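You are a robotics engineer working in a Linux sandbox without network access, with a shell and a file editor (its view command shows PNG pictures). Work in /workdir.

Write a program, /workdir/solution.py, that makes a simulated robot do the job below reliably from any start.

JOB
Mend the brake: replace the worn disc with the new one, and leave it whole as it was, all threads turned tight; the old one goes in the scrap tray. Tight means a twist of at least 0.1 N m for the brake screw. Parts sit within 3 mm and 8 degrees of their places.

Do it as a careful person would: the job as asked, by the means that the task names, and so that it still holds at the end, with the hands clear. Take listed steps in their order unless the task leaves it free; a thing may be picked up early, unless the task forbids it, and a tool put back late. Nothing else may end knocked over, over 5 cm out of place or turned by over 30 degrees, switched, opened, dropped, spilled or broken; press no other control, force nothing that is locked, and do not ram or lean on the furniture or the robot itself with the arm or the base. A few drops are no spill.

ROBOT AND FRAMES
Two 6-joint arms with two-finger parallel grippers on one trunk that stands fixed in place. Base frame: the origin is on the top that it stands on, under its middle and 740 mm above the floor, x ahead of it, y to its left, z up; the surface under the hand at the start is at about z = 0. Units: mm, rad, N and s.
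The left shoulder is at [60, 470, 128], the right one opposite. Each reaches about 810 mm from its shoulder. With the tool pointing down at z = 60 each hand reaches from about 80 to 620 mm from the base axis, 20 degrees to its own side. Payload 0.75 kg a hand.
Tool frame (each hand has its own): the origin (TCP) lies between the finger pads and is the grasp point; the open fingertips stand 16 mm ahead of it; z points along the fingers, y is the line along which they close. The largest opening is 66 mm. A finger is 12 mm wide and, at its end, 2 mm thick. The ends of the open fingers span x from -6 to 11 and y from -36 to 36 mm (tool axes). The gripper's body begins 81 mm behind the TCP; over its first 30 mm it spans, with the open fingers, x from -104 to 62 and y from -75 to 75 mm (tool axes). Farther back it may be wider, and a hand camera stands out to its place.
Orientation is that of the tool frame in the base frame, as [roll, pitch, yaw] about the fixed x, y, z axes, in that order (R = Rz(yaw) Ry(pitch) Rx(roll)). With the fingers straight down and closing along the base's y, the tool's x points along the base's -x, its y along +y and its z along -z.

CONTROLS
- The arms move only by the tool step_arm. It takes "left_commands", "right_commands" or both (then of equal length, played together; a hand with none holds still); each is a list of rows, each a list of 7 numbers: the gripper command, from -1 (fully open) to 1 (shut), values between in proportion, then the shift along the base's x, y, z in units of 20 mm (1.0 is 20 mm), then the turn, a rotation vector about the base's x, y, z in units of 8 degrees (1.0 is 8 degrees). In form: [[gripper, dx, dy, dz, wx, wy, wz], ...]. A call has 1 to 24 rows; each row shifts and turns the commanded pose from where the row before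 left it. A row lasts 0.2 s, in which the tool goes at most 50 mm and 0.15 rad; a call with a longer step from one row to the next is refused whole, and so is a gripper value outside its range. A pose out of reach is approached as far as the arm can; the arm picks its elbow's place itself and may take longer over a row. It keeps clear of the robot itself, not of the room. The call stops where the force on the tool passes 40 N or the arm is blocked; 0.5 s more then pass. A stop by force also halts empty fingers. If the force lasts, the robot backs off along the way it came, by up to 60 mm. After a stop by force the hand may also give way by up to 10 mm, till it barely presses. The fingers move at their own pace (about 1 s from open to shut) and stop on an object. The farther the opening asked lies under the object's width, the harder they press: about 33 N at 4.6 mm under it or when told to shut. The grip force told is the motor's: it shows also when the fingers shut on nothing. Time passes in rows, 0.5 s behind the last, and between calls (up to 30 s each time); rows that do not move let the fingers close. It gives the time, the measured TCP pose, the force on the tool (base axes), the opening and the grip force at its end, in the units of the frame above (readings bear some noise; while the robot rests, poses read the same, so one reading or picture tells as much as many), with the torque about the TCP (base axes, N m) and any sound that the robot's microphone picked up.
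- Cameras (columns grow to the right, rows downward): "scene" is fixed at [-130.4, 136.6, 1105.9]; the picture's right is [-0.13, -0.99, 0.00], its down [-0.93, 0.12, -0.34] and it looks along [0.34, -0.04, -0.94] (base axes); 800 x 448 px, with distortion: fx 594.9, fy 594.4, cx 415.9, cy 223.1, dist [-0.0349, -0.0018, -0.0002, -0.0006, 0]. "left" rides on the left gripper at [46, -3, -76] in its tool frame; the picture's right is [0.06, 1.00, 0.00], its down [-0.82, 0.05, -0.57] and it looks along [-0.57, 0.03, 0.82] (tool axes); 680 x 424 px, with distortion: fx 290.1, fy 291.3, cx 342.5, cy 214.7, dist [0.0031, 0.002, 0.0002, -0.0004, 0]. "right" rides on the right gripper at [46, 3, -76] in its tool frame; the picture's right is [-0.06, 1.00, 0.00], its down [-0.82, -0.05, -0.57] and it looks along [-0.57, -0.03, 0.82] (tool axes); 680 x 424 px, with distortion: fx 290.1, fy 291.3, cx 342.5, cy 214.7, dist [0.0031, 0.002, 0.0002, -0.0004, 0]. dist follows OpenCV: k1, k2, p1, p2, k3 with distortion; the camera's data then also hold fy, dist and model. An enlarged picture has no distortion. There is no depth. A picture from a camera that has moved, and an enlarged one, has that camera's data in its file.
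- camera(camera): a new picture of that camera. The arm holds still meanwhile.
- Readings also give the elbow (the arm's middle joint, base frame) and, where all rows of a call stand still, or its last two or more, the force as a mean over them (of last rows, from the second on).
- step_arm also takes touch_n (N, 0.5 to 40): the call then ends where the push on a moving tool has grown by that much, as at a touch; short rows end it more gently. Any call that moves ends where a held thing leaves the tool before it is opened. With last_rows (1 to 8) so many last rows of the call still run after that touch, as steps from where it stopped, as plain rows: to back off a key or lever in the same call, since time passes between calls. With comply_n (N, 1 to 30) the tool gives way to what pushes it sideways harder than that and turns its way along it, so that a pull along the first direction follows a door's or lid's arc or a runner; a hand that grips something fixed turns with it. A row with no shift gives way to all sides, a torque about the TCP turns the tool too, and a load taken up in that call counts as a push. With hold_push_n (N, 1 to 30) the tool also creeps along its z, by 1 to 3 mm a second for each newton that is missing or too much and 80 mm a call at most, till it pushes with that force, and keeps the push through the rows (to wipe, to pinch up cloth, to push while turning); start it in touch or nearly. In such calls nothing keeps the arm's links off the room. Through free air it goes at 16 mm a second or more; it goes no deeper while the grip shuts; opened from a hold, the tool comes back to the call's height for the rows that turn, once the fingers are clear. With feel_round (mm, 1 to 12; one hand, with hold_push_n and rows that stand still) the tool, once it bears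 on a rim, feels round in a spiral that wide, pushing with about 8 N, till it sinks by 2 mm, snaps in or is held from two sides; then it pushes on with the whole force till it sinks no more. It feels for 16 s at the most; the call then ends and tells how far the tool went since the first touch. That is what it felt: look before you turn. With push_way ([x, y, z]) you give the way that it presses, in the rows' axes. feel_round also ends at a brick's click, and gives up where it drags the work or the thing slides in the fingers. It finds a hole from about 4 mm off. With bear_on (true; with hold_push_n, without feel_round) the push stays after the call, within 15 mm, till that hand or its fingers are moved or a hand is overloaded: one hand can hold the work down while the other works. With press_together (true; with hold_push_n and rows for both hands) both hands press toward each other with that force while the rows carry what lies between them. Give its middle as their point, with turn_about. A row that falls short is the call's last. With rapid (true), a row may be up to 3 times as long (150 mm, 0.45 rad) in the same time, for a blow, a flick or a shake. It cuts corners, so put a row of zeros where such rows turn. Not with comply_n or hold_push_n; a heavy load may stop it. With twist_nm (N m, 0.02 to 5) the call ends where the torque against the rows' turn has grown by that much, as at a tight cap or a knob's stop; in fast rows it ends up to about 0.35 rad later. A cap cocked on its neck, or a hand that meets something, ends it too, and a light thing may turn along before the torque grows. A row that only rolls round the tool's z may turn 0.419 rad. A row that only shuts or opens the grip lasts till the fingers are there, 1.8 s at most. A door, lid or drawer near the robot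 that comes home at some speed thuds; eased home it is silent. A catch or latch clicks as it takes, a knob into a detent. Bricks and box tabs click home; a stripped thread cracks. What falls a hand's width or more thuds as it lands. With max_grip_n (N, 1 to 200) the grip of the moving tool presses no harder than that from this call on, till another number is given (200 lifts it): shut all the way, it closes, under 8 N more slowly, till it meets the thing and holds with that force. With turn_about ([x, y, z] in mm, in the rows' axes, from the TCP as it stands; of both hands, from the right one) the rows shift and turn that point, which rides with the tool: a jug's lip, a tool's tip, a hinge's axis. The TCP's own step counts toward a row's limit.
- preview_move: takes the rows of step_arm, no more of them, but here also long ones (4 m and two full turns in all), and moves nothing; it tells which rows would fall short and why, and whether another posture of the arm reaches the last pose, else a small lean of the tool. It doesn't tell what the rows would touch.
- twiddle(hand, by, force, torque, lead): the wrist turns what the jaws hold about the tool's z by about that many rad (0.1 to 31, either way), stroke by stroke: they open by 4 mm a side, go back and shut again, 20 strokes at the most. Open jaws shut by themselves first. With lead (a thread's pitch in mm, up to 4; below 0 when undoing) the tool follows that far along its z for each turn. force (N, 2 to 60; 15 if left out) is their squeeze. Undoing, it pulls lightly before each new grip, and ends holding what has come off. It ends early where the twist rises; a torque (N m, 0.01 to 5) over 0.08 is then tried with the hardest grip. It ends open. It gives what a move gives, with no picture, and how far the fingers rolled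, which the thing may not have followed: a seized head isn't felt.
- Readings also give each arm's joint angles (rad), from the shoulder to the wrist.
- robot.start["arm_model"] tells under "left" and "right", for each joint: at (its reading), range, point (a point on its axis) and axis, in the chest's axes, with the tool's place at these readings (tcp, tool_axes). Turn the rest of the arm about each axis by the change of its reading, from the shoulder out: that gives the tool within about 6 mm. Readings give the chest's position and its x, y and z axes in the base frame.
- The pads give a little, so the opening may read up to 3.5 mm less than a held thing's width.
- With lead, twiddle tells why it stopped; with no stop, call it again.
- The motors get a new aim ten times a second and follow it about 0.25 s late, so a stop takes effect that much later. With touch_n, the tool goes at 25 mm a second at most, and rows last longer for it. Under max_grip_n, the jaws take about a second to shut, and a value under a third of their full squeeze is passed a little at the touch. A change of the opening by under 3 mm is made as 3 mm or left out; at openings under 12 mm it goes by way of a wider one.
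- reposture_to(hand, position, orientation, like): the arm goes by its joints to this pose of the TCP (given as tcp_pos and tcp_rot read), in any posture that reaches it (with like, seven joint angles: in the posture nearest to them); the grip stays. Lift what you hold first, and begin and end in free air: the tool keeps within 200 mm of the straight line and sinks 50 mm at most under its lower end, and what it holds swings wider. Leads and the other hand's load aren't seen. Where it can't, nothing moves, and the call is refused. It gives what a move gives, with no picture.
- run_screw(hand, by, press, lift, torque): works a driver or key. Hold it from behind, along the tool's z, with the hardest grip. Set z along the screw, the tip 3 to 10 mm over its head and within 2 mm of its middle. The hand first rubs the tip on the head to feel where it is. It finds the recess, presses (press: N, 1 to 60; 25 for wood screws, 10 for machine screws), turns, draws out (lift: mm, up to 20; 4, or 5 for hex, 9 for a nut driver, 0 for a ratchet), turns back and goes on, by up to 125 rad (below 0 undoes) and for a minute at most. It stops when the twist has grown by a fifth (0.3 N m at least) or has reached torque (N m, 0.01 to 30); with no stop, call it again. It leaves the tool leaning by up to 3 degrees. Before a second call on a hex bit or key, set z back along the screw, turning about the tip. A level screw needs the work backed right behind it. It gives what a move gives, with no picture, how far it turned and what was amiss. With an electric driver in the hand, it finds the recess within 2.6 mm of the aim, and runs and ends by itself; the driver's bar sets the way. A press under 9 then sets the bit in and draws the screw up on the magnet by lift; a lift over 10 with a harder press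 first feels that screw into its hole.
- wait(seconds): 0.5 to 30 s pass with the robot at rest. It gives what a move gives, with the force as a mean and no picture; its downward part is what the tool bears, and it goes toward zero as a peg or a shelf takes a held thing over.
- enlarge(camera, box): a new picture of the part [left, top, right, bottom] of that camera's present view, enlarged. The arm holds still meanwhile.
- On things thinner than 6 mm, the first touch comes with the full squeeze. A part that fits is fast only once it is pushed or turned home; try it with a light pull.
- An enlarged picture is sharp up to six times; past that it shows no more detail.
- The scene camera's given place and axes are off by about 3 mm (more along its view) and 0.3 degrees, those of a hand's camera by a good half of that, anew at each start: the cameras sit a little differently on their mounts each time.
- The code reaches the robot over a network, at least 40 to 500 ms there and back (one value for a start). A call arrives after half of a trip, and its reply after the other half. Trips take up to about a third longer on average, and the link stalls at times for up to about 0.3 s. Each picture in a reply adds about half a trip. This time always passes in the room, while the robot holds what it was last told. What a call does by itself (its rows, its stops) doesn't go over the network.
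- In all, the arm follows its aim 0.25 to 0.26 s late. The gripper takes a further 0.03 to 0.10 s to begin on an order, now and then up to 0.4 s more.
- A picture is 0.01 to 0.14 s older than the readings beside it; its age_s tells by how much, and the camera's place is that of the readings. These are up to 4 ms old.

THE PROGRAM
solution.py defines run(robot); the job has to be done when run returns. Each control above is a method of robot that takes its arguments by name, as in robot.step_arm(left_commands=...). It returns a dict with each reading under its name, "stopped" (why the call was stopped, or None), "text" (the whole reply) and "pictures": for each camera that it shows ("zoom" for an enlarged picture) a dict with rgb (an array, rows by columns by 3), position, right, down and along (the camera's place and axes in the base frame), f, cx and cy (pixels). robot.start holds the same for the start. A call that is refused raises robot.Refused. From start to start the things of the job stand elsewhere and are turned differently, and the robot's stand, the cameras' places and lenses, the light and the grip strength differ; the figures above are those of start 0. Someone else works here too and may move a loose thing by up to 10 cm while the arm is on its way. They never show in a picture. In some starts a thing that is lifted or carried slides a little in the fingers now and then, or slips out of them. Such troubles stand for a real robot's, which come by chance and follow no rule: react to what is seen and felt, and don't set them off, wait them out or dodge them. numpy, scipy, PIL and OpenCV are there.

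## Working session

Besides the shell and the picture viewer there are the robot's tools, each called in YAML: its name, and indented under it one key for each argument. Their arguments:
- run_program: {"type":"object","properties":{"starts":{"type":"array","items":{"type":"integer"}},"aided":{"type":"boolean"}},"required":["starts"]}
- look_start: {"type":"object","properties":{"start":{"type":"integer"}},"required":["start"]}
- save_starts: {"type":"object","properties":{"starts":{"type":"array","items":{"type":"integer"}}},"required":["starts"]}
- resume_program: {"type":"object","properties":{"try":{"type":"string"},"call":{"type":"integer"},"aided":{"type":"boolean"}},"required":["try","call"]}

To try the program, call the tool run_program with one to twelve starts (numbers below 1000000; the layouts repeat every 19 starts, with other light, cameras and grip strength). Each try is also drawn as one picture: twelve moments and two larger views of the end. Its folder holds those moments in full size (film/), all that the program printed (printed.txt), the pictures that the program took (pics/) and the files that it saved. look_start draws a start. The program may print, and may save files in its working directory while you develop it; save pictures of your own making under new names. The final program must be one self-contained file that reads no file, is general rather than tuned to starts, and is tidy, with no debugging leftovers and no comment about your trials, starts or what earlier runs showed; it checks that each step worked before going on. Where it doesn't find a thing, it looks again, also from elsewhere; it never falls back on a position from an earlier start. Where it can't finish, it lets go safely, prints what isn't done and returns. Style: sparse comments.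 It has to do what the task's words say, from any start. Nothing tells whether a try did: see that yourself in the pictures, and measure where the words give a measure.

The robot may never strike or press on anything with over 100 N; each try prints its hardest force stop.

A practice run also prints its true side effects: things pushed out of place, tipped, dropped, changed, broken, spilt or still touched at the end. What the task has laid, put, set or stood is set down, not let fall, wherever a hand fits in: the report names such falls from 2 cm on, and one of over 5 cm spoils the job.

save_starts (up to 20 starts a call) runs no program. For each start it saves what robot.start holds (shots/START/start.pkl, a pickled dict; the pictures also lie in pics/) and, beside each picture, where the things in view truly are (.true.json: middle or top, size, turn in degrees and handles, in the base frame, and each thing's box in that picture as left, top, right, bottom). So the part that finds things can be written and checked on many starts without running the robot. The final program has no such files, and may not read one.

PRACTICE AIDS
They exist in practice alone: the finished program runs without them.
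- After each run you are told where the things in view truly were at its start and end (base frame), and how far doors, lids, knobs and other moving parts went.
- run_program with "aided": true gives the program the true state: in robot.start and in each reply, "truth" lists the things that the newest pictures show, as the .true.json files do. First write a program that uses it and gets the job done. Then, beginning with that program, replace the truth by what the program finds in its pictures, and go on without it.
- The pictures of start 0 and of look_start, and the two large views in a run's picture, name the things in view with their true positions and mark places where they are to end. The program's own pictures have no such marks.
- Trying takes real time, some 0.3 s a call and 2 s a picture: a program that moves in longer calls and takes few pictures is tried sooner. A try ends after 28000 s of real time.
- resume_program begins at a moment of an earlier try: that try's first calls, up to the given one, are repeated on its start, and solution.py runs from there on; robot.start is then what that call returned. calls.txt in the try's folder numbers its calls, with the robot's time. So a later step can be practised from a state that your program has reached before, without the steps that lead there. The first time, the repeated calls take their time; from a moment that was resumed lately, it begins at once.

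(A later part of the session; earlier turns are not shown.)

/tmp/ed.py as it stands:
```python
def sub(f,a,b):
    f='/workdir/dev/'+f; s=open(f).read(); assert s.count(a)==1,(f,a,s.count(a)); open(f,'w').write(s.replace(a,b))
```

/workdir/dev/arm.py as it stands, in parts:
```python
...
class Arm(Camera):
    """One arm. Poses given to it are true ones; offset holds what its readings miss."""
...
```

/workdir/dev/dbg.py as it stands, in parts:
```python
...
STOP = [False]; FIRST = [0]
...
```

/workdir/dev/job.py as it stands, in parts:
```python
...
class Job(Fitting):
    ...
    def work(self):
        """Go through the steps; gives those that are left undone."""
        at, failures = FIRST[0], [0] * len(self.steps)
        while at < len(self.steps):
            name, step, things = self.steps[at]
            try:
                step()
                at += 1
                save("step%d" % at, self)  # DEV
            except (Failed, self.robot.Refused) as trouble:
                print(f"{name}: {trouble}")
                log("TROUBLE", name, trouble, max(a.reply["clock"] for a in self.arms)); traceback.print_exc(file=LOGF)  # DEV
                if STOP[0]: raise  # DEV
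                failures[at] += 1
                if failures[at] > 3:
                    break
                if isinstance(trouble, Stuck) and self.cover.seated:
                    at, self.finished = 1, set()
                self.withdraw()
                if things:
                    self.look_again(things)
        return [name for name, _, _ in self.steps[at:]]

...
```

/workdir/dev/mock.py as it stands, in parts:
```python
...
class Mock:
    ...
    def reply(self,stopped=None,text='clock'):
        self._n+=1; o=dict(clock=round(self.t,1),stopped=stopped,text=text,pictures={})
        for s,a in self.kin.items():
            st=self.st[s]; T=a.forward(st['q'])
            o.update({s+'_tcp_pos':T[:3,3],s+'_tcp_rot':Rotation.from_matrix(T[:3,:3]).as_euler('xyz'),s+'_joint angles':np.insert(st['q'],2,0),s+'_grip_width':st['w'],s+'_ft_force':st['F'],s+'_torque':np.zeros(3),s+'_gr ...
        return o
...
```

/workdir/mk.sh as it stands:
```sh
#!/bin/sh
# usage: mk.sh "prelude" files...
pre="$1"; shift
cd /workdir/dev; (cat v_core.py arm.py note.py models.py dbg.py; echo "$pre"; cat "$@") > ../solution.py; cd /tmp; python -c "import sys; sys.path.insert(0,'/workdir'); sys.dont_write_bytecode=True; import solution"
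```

```bash
cd /workdir; V=1 python dev/mock.py 0 9 2>&1 | grep -E "hover tip|touch|TURNED|TROUBLE|unsettled|RISE" | sed -n 70,150p | cut -c1-200
```

```text
   touch [ 0.5  -0.64 -3.08] [0.   0.   7.66]
TURNED tip [ 1.57  0.64 -3.12] F [ 0.    0.   33.41] tw 0.00 q6 2.90 w 22.4 True True 747.2
hover tip [-0.13  0.06  7.57] lean 0.4 756.3 [ -0.37 -12.65  -7.53  -0.16  -1.79  -0.42]
   touch [-0.25 -0.42 -3.49] [0.   0.   4.41]
TURNED tip [ -0.61 -10.25 -23.36] F [0. 0. 0.] tw 0.00 q6 -0.29 w 22.4 False False 763.2
hover tip [ 0.11 -0.04  6.38] lean 0.2 767.7 [ -0.37 -12.65  -7.76   0.11  -1.77  -0.42]
   touch [-0.11 -0.86 -3.49] [0.  0.  6.3]
TURNED tip [ -0.58  -9.92 -21.07] F [0. 0. 0.] tw 0.00 q6 -0.30 w 22.4 False False 774.6
hover tip [-0.02  0.49  8.25] lean 0.6 779.1 [ -0.37 -11.67  -6.86  -0.08  -1.8   -2.59]
   touch [-0.19 -0.13 -3.49] [0.   0.   9.11]
TURNED tip [ -0.61  -9.4  -17.81] F [0. 0. 0.] tw 0.00 q6 -0.30 w 22.4 False False 786.0
hover tip [-0.63 -0.08  4.4 ] lean 1.0 790.5 [ -0.37 -13.56  -7.27  -0.95  -1.73  -3.24]
   touch [-0.83 -0.8  -3.49] [0.   0.   4.18]
TURNED tip [ -2.21 -10.12 -22.25] F [0. 0. 0.] tw 0.00 q6 -0.29 w 22.4 False False 797.4
hover tip [ 0.77 -0.2   7.3 ] lean 1.0 800.7 [ -0.37 -13.56  -7.28  -0.95  -1.77  -3.24]
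   touch [ 0.64 -0.67 -3.49] [0.   0.   4.96]
TURNED tip [ -0.55 -10.14 -21.74] F [0. 0. 0.] tw 0.00 q6 -0.30 w 22.4 False False 807.8
hover tip [ 0.6  -0.64  5.94] lean 1.1 812.3 [ -0.37 -13.56  -7.27   0.19  -1.85  -2.48]
   touch [ 0.41 -1.3  -3.49] [0.   0.   5.09]
TURNED tip [ -1.68 -10.53 -21.73] F [0. 0. 0.] tw 0.00 q6 -0.29 w 22.4 False False 819.2
hover tip [ 0.72 -0.14  6.95] lean 0.5 823.7 [ -0.3  -13.56  -7.28   0.8   -1.87  -0.21]
   touch [ 0.6  -0.6  -3.49] [0.   0.   3.36]
TURNED tip [ -0.33 -10.28 -23.51] F [0. 0. 0.] tw 0.00 q6 -0.30 w 22.4 False False 830.6
hover tip [-0.64 -0.14  5.32] lean 0.1 835.1 [ -0.3  -13.56  -8.11   0.01  -1.84  -0.21]
   touch [-0.75 -0.54 -3.49] [0.   0.   3.74]
TURNED tip [ -1.69 -10.23 -23.72] F [0. 0. 0.] tw 0.00 q6 -0.30 w 22.4 False False 842.0
hover tip [0.53 0.13 7.21] lean 0.2 845.3 [ -0.3  -13.56  -8.11   0.02  -1.88  -0.22]
   touch [ 0.22 -1.01 -3.49] [0.   0.   6.88]
TURNED tip [ -0.29  -9.07 -19.27] F [0. 0. 0.] tw 0.00 q6 -0.29 w 22.4 False False 852.5
hover tip [-0.25  0.42  7.3 ] lean 0.5 857.0 [ -0.3  -13.57  -8.11  -0.48  -1.88  -0.16]
   touch [-0.51 -0.5  -3.49] [0.   0.   5.05]
TURNED tip [ -0.91 -10.12 -21.7 ] F [0. 0. 0.] tw 0.00 q6 -0.30 w 22.4 False False 863.9
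TROUBLE tightening the screws the bit does not stay on a screw 867.2
RISE [ 0.  0. -0.] 0.90 100 None 882.4
hover tip [ 0.48 -0.41 10.05] lean 0.9 896.0 [ -0.3  -12.92  -8.12  -0.79  -1.94  -0.15]
   touch [ 0.33 -0.95 -2.99] [0.   0.   7.17]
TURNED tip [ 0.81  0.02 -3.04] F [ 0.    0.   33.45] tw 0.00 q6 2.89 w 22.4 True True 902.1
hover tip [ 0.42  0.04 10.12] lean 0.8 911.2 [ -0.3  -10.94  -7.91  -0.14  -1.94   0.5 ]
   touch [ 0.26 -0.55 -2.99] [0.   0.   6.17]
TURNED tip [  0.11 -10.58 -21.99] F [0. 0. 0.] tw 0.00 q6 -0.29 w 22.4 False False 918.1
hover tip [-0.39  0.05  4.69] lean 0.2 922.6 [ -0.3  -10.94  -8.22  -0.64  -1.84   0.5 ]
   touch [-0.49 -0.31 -2.99] [0.   0.   7.25]
TURNED tip [ -1.52  -9.98 -20.11] F [0. 0. 0.] tw 0.00 q6 -0.30 w 22.4 False False 929.5
hover tip [ 0.56 -0.23  6.27] lean 0.1 935.9 [ -0.3  -11.92  -7.84  -0.21  -1.87   0.49]
   touch [ 0.45 -0.65 -2.99] [0.   0.   6.54]
TURNED tip [ -0.02 -10.   -20.34] F [0. 0. 0.] tw 0.00 q6 -0.30 w 22.4 False False 942.8
hover tip [-0.24  0.48  7.35] lean 0.5 947.3 [ -0.3  -11.74  -7.01  -0.68  -1.89  -1.68]
   touch [-0.37  0.03 -2.99] [0.   0.   4.37]
TURNED tip [ -1.01 -10.19 -23.98] F [0. 0. 0.] tw 0.00 q6 -0.30 w 22.4 False False 954.2
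hover tip [ 0.47 -0.28  5.55] lean 0.7 958.7 [ -0.3  -11.74  -7.48   0.17  -1.85  -0.77]
   touch [ 0.36 -0.68 -2.99] [0.   0.   6.06]
TURNED tip [ -1.42 -10.21 -21.67] F [0. 0. 0.] tw 0.00 q6 -0.30 w 22.4 False False 965.6
hover tip [0.35 0.53 7.  ] lean 0.9 970.1 [ -0.3  -11.7   -6.24   0.46  -1.89  -0.56]
   touch [ 0.22  0.09 -2.99] [0.   0.   5.52]
TURNED tip [ -1.51  -9.81 -22.43] F [0. 0. 0.] tw 0.00 q6 -0.30 w 22.4 False False 977.0
hover tip [-0.07 -0.35  7.32] lean 1.2 981.5 [ -0.3  -11.46  -6.98   0.47  -1.88  -1.13]
   touch [-0.16 -0.66 -2.99] [0.   0.   8.49]
TURNED tip [ -2.03 -10.56 -18.92] F [0. 0. 0.] tw 0.00 q6 -0.30 w 22.4 False False 988.4
hover tip [-0.54  0.55  7.2 ] lean 0.5 992.9 [ -0.89 -11.46  -6.07  -0.06  -1.88  -0.43]
   touch [-0.67  0.06 -2.99] [0.   0.   8.06]
TURNED tip [ -0.25 -10.36 -20.37] F [0. 0. 0.] tw 0.00 q6 -0.30 w 22.4 False False 999.8
hover tip [-0.19 -0.02  5.34] lean 0.2 1004.3 [ -0.89 -11.46  -6.44  -0.28  -1.84  -0.43]
   touch [-0.29 -0.41 -2.99] [0.   0.   6.01]
TURNED tip [ -0.78 -10.24 -21.34] F [0. 0. 0.] tw 0.00 q6 -0.29 w 22.4 False False 1011.2
hover tip [ 0.53 -0.62  4.9 ] lean 0.2 1015.7 [ -0.89 -11.46  -7.54   0.8   -1.83  -0.43]
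   touch [ 0.43 -0.98 -2.99] [ 0.    0.   10.06]
TURNED tip [  0.08  -9.99 -16.38] F [0. 0. 0.] tw 0.00 q6 -0.30 w 22.4 False False 1022.6
TROUBLE tightening the screws the bit does not stay on a screw 1025.9
RISE [ 0.  0. -0.] 0.90 100 None 1041.2
hover tip [-0.53 -0.05  6.42] lean 0.4 1055.9 [ -0.89 -11.42  -7.55  -0.08  -1.88   0.73]
   touch [-0.71 -0.72 -2.99] [0.   0.   7.72]
TURNED tip [-0.23  0.54 -3.03] F [ 0.   0.  32.5] tw 0.00 q6 2.90 w 22.4 True True 1061.8
hover tip [0.05 0.16 7.84] lean 0.5 1070.9 [ -0.89 -11.53  -7.55  -0.08  -1.91   0.49]
   touch [-0.08 -0.31 -2.99] [0.   0.   8.39]
TURNED tip [ -0.86  -9.96 -19.1 ] F [0. 0. 0.] tw 0.00 q6 -0.30 w 22.4 False False 1077.8
hover tip [-0.84  0.21  5.47] lean 0.1 1082.3 [ -0.89 -11.53  -7.55  -1.31  -1.86   0.49]
   touch [-1.06 -0.58 -2.99] [0.   0.   6.56]
TURNED tip [ -1.69  -9.86 -20.95] F [0. 0. 0.] tw 0.00 q6 -0.29 w 22.4 False False 1089.2
hover tip [0.08 0.39 5.79] lean 0.3 1094.7 [ -0.89 -11.53  -7.55   1.06  -1.87   1.03]
   touch [-0.11 -0.3  -2.99] [0.   0.   9.63]
TURNED tip [ -0.99  -9.45 -17.12] F [0. 0. 0.] tw 0.00 q6 -0.30 w 22.4 False False 1101.6
```

```bash
cd /workdir; python - <<'E'
import sys; sys.path.insert(0,'/tmp')
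from ed import sub
sub('job.py','''                if STOP[0]: raise  # DEV
''','''                if STOP[0] or max(a.reply["clock"] for a in self.arms) > 1150 or sum(failures) > 2: raise  # DEV
''')
E
./mk.sh "" bench.py screws.py parts.py job.py
```

```text
(no output)
```

run_program:
  starts: [9,2,13,12,6,0]
  aided: true

```text
start 9: the program crashed; ended at 739 s after 417 calls; force stops 0; side effects: none; picture: runs/062_start9/film.png
truly, at the start (base frame, mm): joint motor middle [171.0, -14.0, 52.0], turned -129.0 degrees; new disc middle [82.0, 196.0, 13.0], turned 149.0 degrees; pressure plate middle [171.0, -14.0, 88.0], turned -129.0 degrees; green magnet housing middle [171.0, -14.0, 102.0], turned -129.0 degrees; brake screw middle [192.0, 13.0, 96.0], turned -129.0 degrees; brake screw middle [149.0, -40.0, 96.0], turned -129.0 degrees; worn disc middle [171.0, -14.0, 80.0], turned -129.0 degrees; scrap tray top [132.0, -247.0, 4.0], turned -94.0 degrees; brake leaflet middle [446.0, -2.0, 133.0], turned -82.0 degrees; scrap tray middle [132.0, -247.0, 15.0], turned -94.0 degrees; cross screwdriver middle [224.0, 246.0, 24.0], turned -85.0 degrees; repair board middle [145.0, 239.0, 9.0], turned -85.0 degrees
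truly, at the end (base frame, mm): joint motor middle [121.0, 2.0, 52.0], turned -48.0 degrees; new disc middle [82.0, 196.0, 13.0], turned 149.0 degrees; pressure plate middle [121.0, 2.0, 88.0], turned -48.0 degrees; green magnet housing middle [169.0, -119.0, 10.0], turned -19.0 degrees; brake screw middle [201.0, -130.0, 8.0], turned 15.0 degrees; worn disc middle [121.0, 2.0, 80.0], turned -48.0 degrees; scrap tray top [132.0, -247.0, 4.0], turned -94.0 degrees; repair board middle [145.0, 239.0, 9.0], turned -85.0 degrees; scrap tray middle [132.0, -247.0, 15.0], turned -94.0 degrees; cross screwdriver middle [218.0, 245.0, 24.0], turned -87.0 degrees; brake leaflet middle [446.0, -2.0, 133.0], turned -82.0 degrees
saved step1 at 20 t 32.3
undoing the screws: the motor is not where it was
saved step2 at 309 t 547.4
saved step3 at 343 t 610.9
taking the cover off: the cover was not set down
saved step4 at 391 t 688.5
putting the worn disc in the scrap tray: the worn disc is out of reach
putting the worn disc in the scrap tray: the motor is not where it was
Traceback (most recent call last):
  File "solution.py", line 1789, in run
    left = job.work()
  File "solution.py", line 1747, in work
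    step()
    ~~~~^^
  File "solution.py", line 1700, in discard
    self.scrap(self.worn)
    ~~~~~~~~~~^^^^^^^^^^^
  File "solution.py", line 1569, in scrap
    arm, G = self.take(part, [self.tray.T @ flat(0, 0, 8, a) for a in np.radians(range(0, 360, 20))])
             ~~~~~~~~~^^^^^^^^^^^^^^^^^^^^^^^^^^^^^^^^^^^^^^^^^^^^^^^^^^^^^^^^^^^^^^^^^^^^^^^^^^^^^^^
  File "solution.py", line 1515, in take
    self.see_part(arm, part, 0)
    ~~~~~~~~~~~~~^^^^^^^^^^^^^^
  File "solution.py", line 1479, in see_part
    return self.sight(arm, reach)
           ~~~~~~~~~~^^^^^^^^^^^^
  File "solution.py", line 1060, in sight
    return self.align(arm, arm.picture(marks, 1.05 + reach / 60), reach)
           ~~~~~~~~~~^^^^^^^^^^^^^^^^^^^^^^^^^^^^^^^^^^^^^^^^^^^^^^^^^^^
  File "solution.py", line 1056, in align
    raise Failed("the motor is not where it was")
<run_path>.Failed: the motor is not where it was

start 2: the program crashed; ended at 521 s after 344 calls; force stops 1, the hardest at 40 N; side effects: br driver is still touched; picture: runs/062_start2/film.png
truly, at the start (base frame, mm): joint motor middle [189.0, -62.0, 52.0], turned -55.0 degrees; pressure plate middle [189.0, -62.0, 88.0], turned -55.0 degrees; green magnet housing middle [189.0, -62.0, 102.0], turned -55.0 degrees; brake screw middle [170.0, -34.0, 96.0], turned -55.0 degrees; brake screw middle [208.0, -89.0, 96.0], turned -55.0 degrees; worn disc middle [189.0, -62.0, 80.0], turned -55.0 degrees; scrap tray top [137.0, -269.0, 4.0], turned -99.0 degrees; cross screwdriver middle [231.0, 270.0, 24.0], turned -74.0 degrees; scrap tray middle [137.0, -269.0, 15.0], turned -99.0 degrees; repair board middle [154.0, 248.0, 9.0], turned -74.0 degrees
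truly, at the end (base frame, mm): joint motor middle [187.0, -66.0, 52.0], turned -36.0 degrees; pressure plate middle [187.0, -66.0, 88.0], turned -36.0 degrees; green magnet housing middle [187.0, -66.0, 102.0], turned -36.0 degrees; brake screw middle [159.0, -46.0, 100.0], turned -10.0 degrees; brake screw middle [214.0, -86.0, 100.0], turned 108.0 degrees; worn disc middle [187.0, -66.0, 80.0], turned -36.0 degrees; scrap tray top [137.0, -269.0, 4.0], turned -99.0 degrees; cross screwdriver middle [257.0, -122.0, 241.0], turned -156.0 degrees; brake leaflet middle [472.0, 24.0, 133.0], turned -80.0 degrees; scrap tray middle [137.0, -269.0, 15.0], turned -99.0 degrees; repair board middle [154.0, 248.0, 9.0], turned -74.0 degrees
saved step1 at 25 t 41.7
undoing the screws: the driver is not where it should be
   !! 372.5 stopped in row 13 (right hand): the force on the tool passed its limit at 40 N (the readings are from after the stop); the commanded pose is now the measured one []
undoing the screws: stopped in row 13 (right hand): the force on the tool passed its limit at 40 N (the readings are from after the stop); the commanded pose is now the measured one
undoing the screws: the motor is not where it was
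undoing the screws: the motor is not where it was
Traceback (most recent call last):
  File "solution.py", line 1789, in run
    left = job.work()
  File "solution.py", line 1747, in work
    step()
    ~~~~^^
  File "solution.py", line 1685, in loosen
    self.undo(end, rise)
    ~~~~~~~~~^^^^^^^^^^^
  File "solution.py", line 1381, in undo
    self.turn(end, rise, -1, int(np.clip((THREAD + 0.9 - rise) / GAIN, 1, 5) + 0.5))
    ~~~~~~~~~^^^^^^^^^^^^^^^^^^^^^^^^^^^^^^^^^^^^^^^^^^^^^^^^^^^^^^^^^^^^^^^^^^^^^^^
  File "solution.py", line 1352, in turn
    arm, held, made = self.set_on(self.head(end, rise), way), False, 0
                      ~~~~~~~~~~~^^^^^^^^^^^^^^^^^^^^^^^^^^^
  File "solution.py", line 1310, in set_on
    self.watch_tip(arm, 25, 3)
    ~~~~~~~~~~~~~~^^^^^^^^^^^^
  File "solution.py", line 1301, in watch_tip
    self.align(arm, close, reach, [(D, DRIVER)])
    ~~~~~~~~~~^^^^^^^^^^^^^^^^^^^^^^^^^^^^^^^^^^
  File "solution.py", line 1056, in align
    raise Failed("the motor is not where it was")
<run_path>.Failed: the motor is not where it was

start 13: the program crashed; ended at 509 s after 319 calls; force stops 0; side effects: br plate is still touched; br magnet is still touched; picture: runs/062_start13/film.png
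truly, at the start (base frame, mm): joint motor middle [144.0, -50.0, 52.0], turned -112.0 degrees; new disc middle [92.0, 244.0, 13.0], turned 177.0 degrees; pressure plate middle [144.0, -50.0, 88.0], turned -112.0 degrees; green magnet housing middle [144.0, -50.0, 102.0], turned -112.0 degrees; brake screw middle [156.0, -18.0, 96.0], turned -112.0 degrees; brake screw middle [131.0, -82.0, 96.0], turned -112.0 degrees; scrap tray top [114.0, -243.0, 4.0], turned -78.0 degrees; cross screwdriver middle [217.0, 234.0, 24.0], turned -93.0 degrees; scrap tray middle [114.0, -243.0, 15.0], turned -78.0 degrees; red hose plug middle [147.0, 692.0, 16.0], turned 0.0 degrees; repair board middle [137.0, 238.0, 9.0], turned -93.0 degrees; green hose plug middle [106.0, 692.0, 16.0], turned 0.0 degrees; blue hose plug middle [65.0, 692.0, 16.0], turned 0.0 degrees
truly, at the end (base frame, mm): joint motor middle [144.0, -50.0, 52.0], turned -112.0 degrees; new disc middle [92.0, 244.0, 13.0], turned 177.0 degrees; pressure plate middle [291.0, 439.0, 308.0], turned -168.0 degrees; green magnet housing middle [283.0, 439.0, 325.0], turned -168.0 degrees; brake screw middle [256.0, 434.0, 303.0], turned -165.0 degrees; worn disc middle [144.0, -50.0, 80.0], turned -112.0 degrees; scrap tray top [114.0, -243.0, 4.0], turned -78.0 degrees; cross screwdriver middle [219.0, 233.0, 24.0], turned -92.0 degrees; repair board middle [137.0, 238.0, 9.0], turned -93.0 degrees; scrap tray middle [114.0, -243.0, 15.0], turned -78.0 degrees; red hose plug middle [147.0, 692.0, 16.0], turned 0.0 degrees; green hose plug middle [106.0, 692.0, 16.0], turned 0.0 degrees
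saved step1 at 25 t 41.6
saved step2 at 202 t 321.4
saved step3 at 235 t 379.4
   !! 418.0 None ["left hand out of reach, approached as far as the arm can: row 2 (row 2: the arm would meet the robot's body; short by 3.0 mm and 0.0 rad)"]
taking the cover off: the cover was not set down
saved step4 at 283 t 449.9
putting the worn disc in the scrap tray: the worn disc is out of reach
putting the worn disc in the scrap tray: the worn disc is out of reach
putting the worn disc in the scrap tray: the worn disc is out of reach
Traceback (most recent call last):
  File "solution.py", line 1789, in run
    left = job.work()
  File "solution.py", line 1747, in work
    step()
    ~~~~^^
  File "solution.py", line 1700, in discard
    self.scrap(self.worn)
    ~~~~~~~~~~^^^^^^^^^^^
  File "solution.py", line 1569, in scrap
    arm, G = self.take(part, [self.tray.T @ flat(0, 0, 8, a) for a in np.radians(range(0, 360, 20))])
             ~~~~~~~~~^^^^^^^^^^^^^^^^^^^^^^^^^^^^^^^^^^^^^^^^^^^^^^^^^^^^^^^^^^^^^^^^^^^^^^^^^^^^^^^
  File "solution.py", line 1505, in take
    raise Failed(f"the {part.name} is out of reach")
<run_path>.Failed: the worn disc is out of reach

start 12: the program ran to its end; ended at 1189 s after 785 calls; force stops 0; side effects: none; picture: runs/062_start12/film.png
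truly, at the start (base frame, mm): joint motor middle [189.0, 84.0, 52.0], turned 120.0 degrees; new disc middle [290.0, -132.0, 13.0], turned -2.0 degrees; pressure plate middle [189.0, 84.0, 88.0], turned 120.0 degrees; green magnet housing middle [189.0, 84.0, 102.0], turned 120.0 degrees; brake screw middle [206.0, 55.0, 96.0], turned 120.0 degrees; brake screw middle [172.0, 113.0, 96.0], turned 120.0 degrees; worn disc middle [189.0, 84.0, 80.0], turned 120.0 degrees; scrap tray top [178.0, 250.0, 4.0], turned 93.0 degrees; yellow hose plug middle [276.0, -692.0, 16.0], turned 180.0 degrees; scrap tray middle [178.0, 250.0, 15.0], turned 93.0 degrees; repair board middle [170.0, -233.0, 9.0], turned 93.0 degrees; cross screwdriver middle [90.0, -238.0, 24.0], turned 93.0 degrees
truly, at the end (base frame, mm): joint motor middle [189.0, 84.0, 52.0], turned 120.0 degrees; new disc middle [189.0, 84.0, 80.0], turned 121.0 degrees; pressure plate middle [189.0, 84.0, 88.0], turned 120.0 degrees; green magnet housing middle [189.0, 84.0, 102.0], turned 120.0 degrees; brake screw middle [206.0, 55.0, 96.0], turned -21.0 degrees; brake screw middle [172.0, 113.0, 96.0], turned 78.0 degrees; worn disc middle [178.0, 240.0, 8.0], turned 92.0 degrees; scrap tray top [178.0, 249.0, 4.0], turned 93.0 degrees; scrap tray middle [178.0, 249.0, 15.0], turned 93.0 degrees; yellow hose plug middle [276.0, -692.0, 16.0], turned 180.0 degrees; blue hose plug middle [235.0, -692.0, 16.0], turned 180.0 degrees; repair board middle [170.0, -233.0, 9.0], turned 93.0 degrees; green hose plug middle [194.0, -692.0, 16.0], turned 180.0 degrees; cross screwdriver middle [95.0, -236.0, 17.0], turned 88.0 degrees; red hose plug middle [153.0, -692.0, 16.0], turned 180.0 degrees
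saved step1 at 31 t 60.8
saved step2 at 193 t 318.6
saved step3 at 267 t 440.7
saved step4 at 296 t 484.9
saved step5 at 324 t 529.3
saved step6 at 382 t 597.5
saved step7 at 433 t 663.5
   !! 757.6 stopped in row 9 (left hand): the torque grew by the amount asked; the commanded pose is now the measured one []
   !! 778.4 stopped in row 13 (left hand): the torque grew by the amount asked; the commanded pose is now the measured one []
   !! 790.1 stopped in row 20 (left hand): the torque grew by the amount asked; the commanded pose is now the measured one []
   !! 869.5 stopped in row 4 (left hand): the torque grew by the amount asked; the commanded pose is now the measured one []
   !! 896.1 stopped in row 5 (left hand): the torque grew by the amount asked; the commanded pose is now the measured one []
   !! 917.5 stopped in row 19 (left hand): the torque grew by the amount asked; the commanded pose is now the measured one []
   !! 930.9 stopped in row 8 (left hand): the torque grew by the amount asked; the commanded pose is now the measured one []
   !! 1048.5 stopped in row 13 (left hand): the torque grew by the amount asked; the commanded pose is now the measured one []
   !! 1108.5 stopped in row 4 (left hand): the torque grew by the amount asked; the commanded pose is now the measured one []
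   !! 1116.8 stopped in row 10 (left hand): the torque grew by the amount asked; the commanded pose is now the measured one []
saved step8 at 743 t 1123.9
saved step9 at 785 t 1189.0
The brake is mended.

start 6: the program crashed; ended at 377 s after 256 calls; force stops 0; side effects: br driver is still touched; picture: runs/062_start6/film.png
truly, at the start (base frame, mm): joint motor middle [230.0, 48.0, 52.0], turned 139.0 degrees; new disc middle [227.0, -175.0, 13.0], turned -97.0 degrees; pressure plate middle [230.0, 48.0, 88.0], turned 139.0 degrees; green magnet housing middle [230.0, 48.0, 102.0], turned 139.0 degrees; brake screw middle [256.0, 26.0, 96.0], turned 139.0 degrees; brake screw middle [204.0, 70.0, 96.0], turned 139.0 degrees; worn disc middle [230.0, 48.0, 80.0], turned 139.0 degrees; scrap tray top [172.0, 226.0, 4.0], turned 83.0 degrees; repair board middle [163.0, -236.0, 9.0], turned 69.0 degrees; scrap tray middle [172.0, 226.0, 15.0], turned 83.0 degrees; cross screwdriver middle [88.0, -208.0, 24.0], turned 69.0 degrees
truly, at the end (base frame, mm): joint motor middle [236.0, 63.0, 52.0], turned 155.0 degrees; new disc middle [227.0, -175.0, 13.0], turned -97.0 degrees; pressure plate middle [236.0, 63.0, 88.0], turned 155.0 degrees; green magnet housing middle [236.0, 63.0, 102.0], turned 155.0 degrees; brake screw middle [267.0, 49.0, 96.0], turned 155.0 degrees; brake screw middle [205.0, 78.0, 100.0], turned 27.0 degrees; worn disc middle [236.0, 63.0, 80.0], turned 155.0 degrees; scrap tray top [172.0, 226.0, 4.0], turned 83.0 degrees; cross screwdriver middle [250.0, 39.0, 201.0], turned -91.0 degrees; scrap tray middle [172.0, 226.0, 15.0], turned 83.0 degrees; repair board middle [163.0, -236.0, 9.0], turned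 69.0 degrees; brake leaflet middle [-173.0, 11.0, 133.0], turned 94.0 degrees
saved step1 at 20 t 29.1
undoing the screws: the driver was missed
undoing the screws: the driver was missed
undoing the screws: the driver was missed
undoing the screws: the driver was missed
Traceback (most recent call last):
  File "solution.py", line 1789, in run
    left = job.work()
  File "solution.py", line 1747, in work
    step()
    ~~~~^^
  File "solution.py", line 1682, in loosen
    self.fetch_driver()
    ~~~~~~~~~~~~~~~~~^^
  File "solution.py", line 1257, in fetch_driver
    arm = self.pass_back(arm)
  File "solution.py", line 1245, in pass_back
    self.grip_driver(arm, D, H, 38, holder)
    ~~~~~~~~~~~~~~~~^^^^^^^^^^^^^^^^^^^^^^^
  File "solution.py", line 1175, in grip_driver
    raise Failed("the driver was missed")
<run_path>.Failed: the driver was missed

start 0: the program crashed; ended at 704 s after 353 calls; force stops 0; side effects: br driver is still touched; picture: runs/062_start0/film.png
truly, at the start (base frame, mm): joint motor middle [146.0, -77.0, 52.0], turned -109.0 degrees; new disc middle [15.0, 154.0, 13.0], turned -54.0 degrees; pressure plate middle [146.0, -77.0, 88.0], turned -109.0 degrees; green magnet housing middle [146.0, -77.0, 102.0], turned -109.0 degrees; brake screw middle [156.0, -45.0, 96.0], turned -109.0 degrees; brake screw middle [135.0, -110.0, 96.0], turned -109.0 degrees; scrap tray top [114.0, -255.0, 4.0], turned -97.0 degrees; scrap tray middle [114.0, -255.0, 15.0], turned -97.0 degrees; cross screwdriver middle [205.0, 261.0, 24.0], turned -78.0 degrees; repair board middle [127.0, 245.0, 9.0], turned -78.0 degrees
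truly, at the end (base frame, mm): joint motor middle [146.0, -77.0, 52.0], turned -109.0 degrees; new disc middle [15.0, 154.0, 13.0], turned -54.0 degrees; pressure plate middle [146.0, -77.0, 88.0], turned -109.0 degrees; green magnet housing middle [146.0, -77.0, 102.0], turned -109.0 degrees; brake screw middle [156.0, -45.0, 99.0], turned -107.0 degrees; brake screw middle [135.0, -109.0, 100.0], turned 71.0 degrees; worn disc middle [146.0, -77.0, 80.0], turned -109.0 degrees; scrap tray top [114.0, -255.0, 4.0], turned -97.0 degrees; cross screwdriver middle [264.0, 22.0, 218.0], turned 86.0 degrees; brake leaflet middle [481.0, 11.0, 133.0], turned -104.0 degrees; repair board middle [127.0, 245.0, 9.0], turned -78.0 degrees; scrap tray middle [114.0, -255.0, 15.0], turned -97.0 degrees
saved step1 at 21 t 35.5
undoing the screws: the driver was missed
undoing the screws: the driver was missed
undoing the screws: the driver was missed
undoing the screws: the driver was missed
Traceback (most recent call last):
  File "solution.py", line 1789, in run
    left = job.work()
  File "solution.py", line 1747, in work
    step()
    ~~~~^^
  File "solution.py", line 1682, in loosen
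    self.fetch_driver()
    ~~~~~~~~~~~~~~~~~^^
  File "solution.py", line 1257, in fetch_driver
    arm = self.pass_back(arm)
  File "solution.py", line 1245, in pass_back
    self.grip_driver(arm, D, H, 38, holder)
    ~~~~~~~~~~~~~~~~^^^^^^^^^^^^^^^^^^^^^^^
  File "solution.py", line 1175, in grip_driver
    raise Failed("the driver was missed")
<run_path>.Failed: the driver was missed
```

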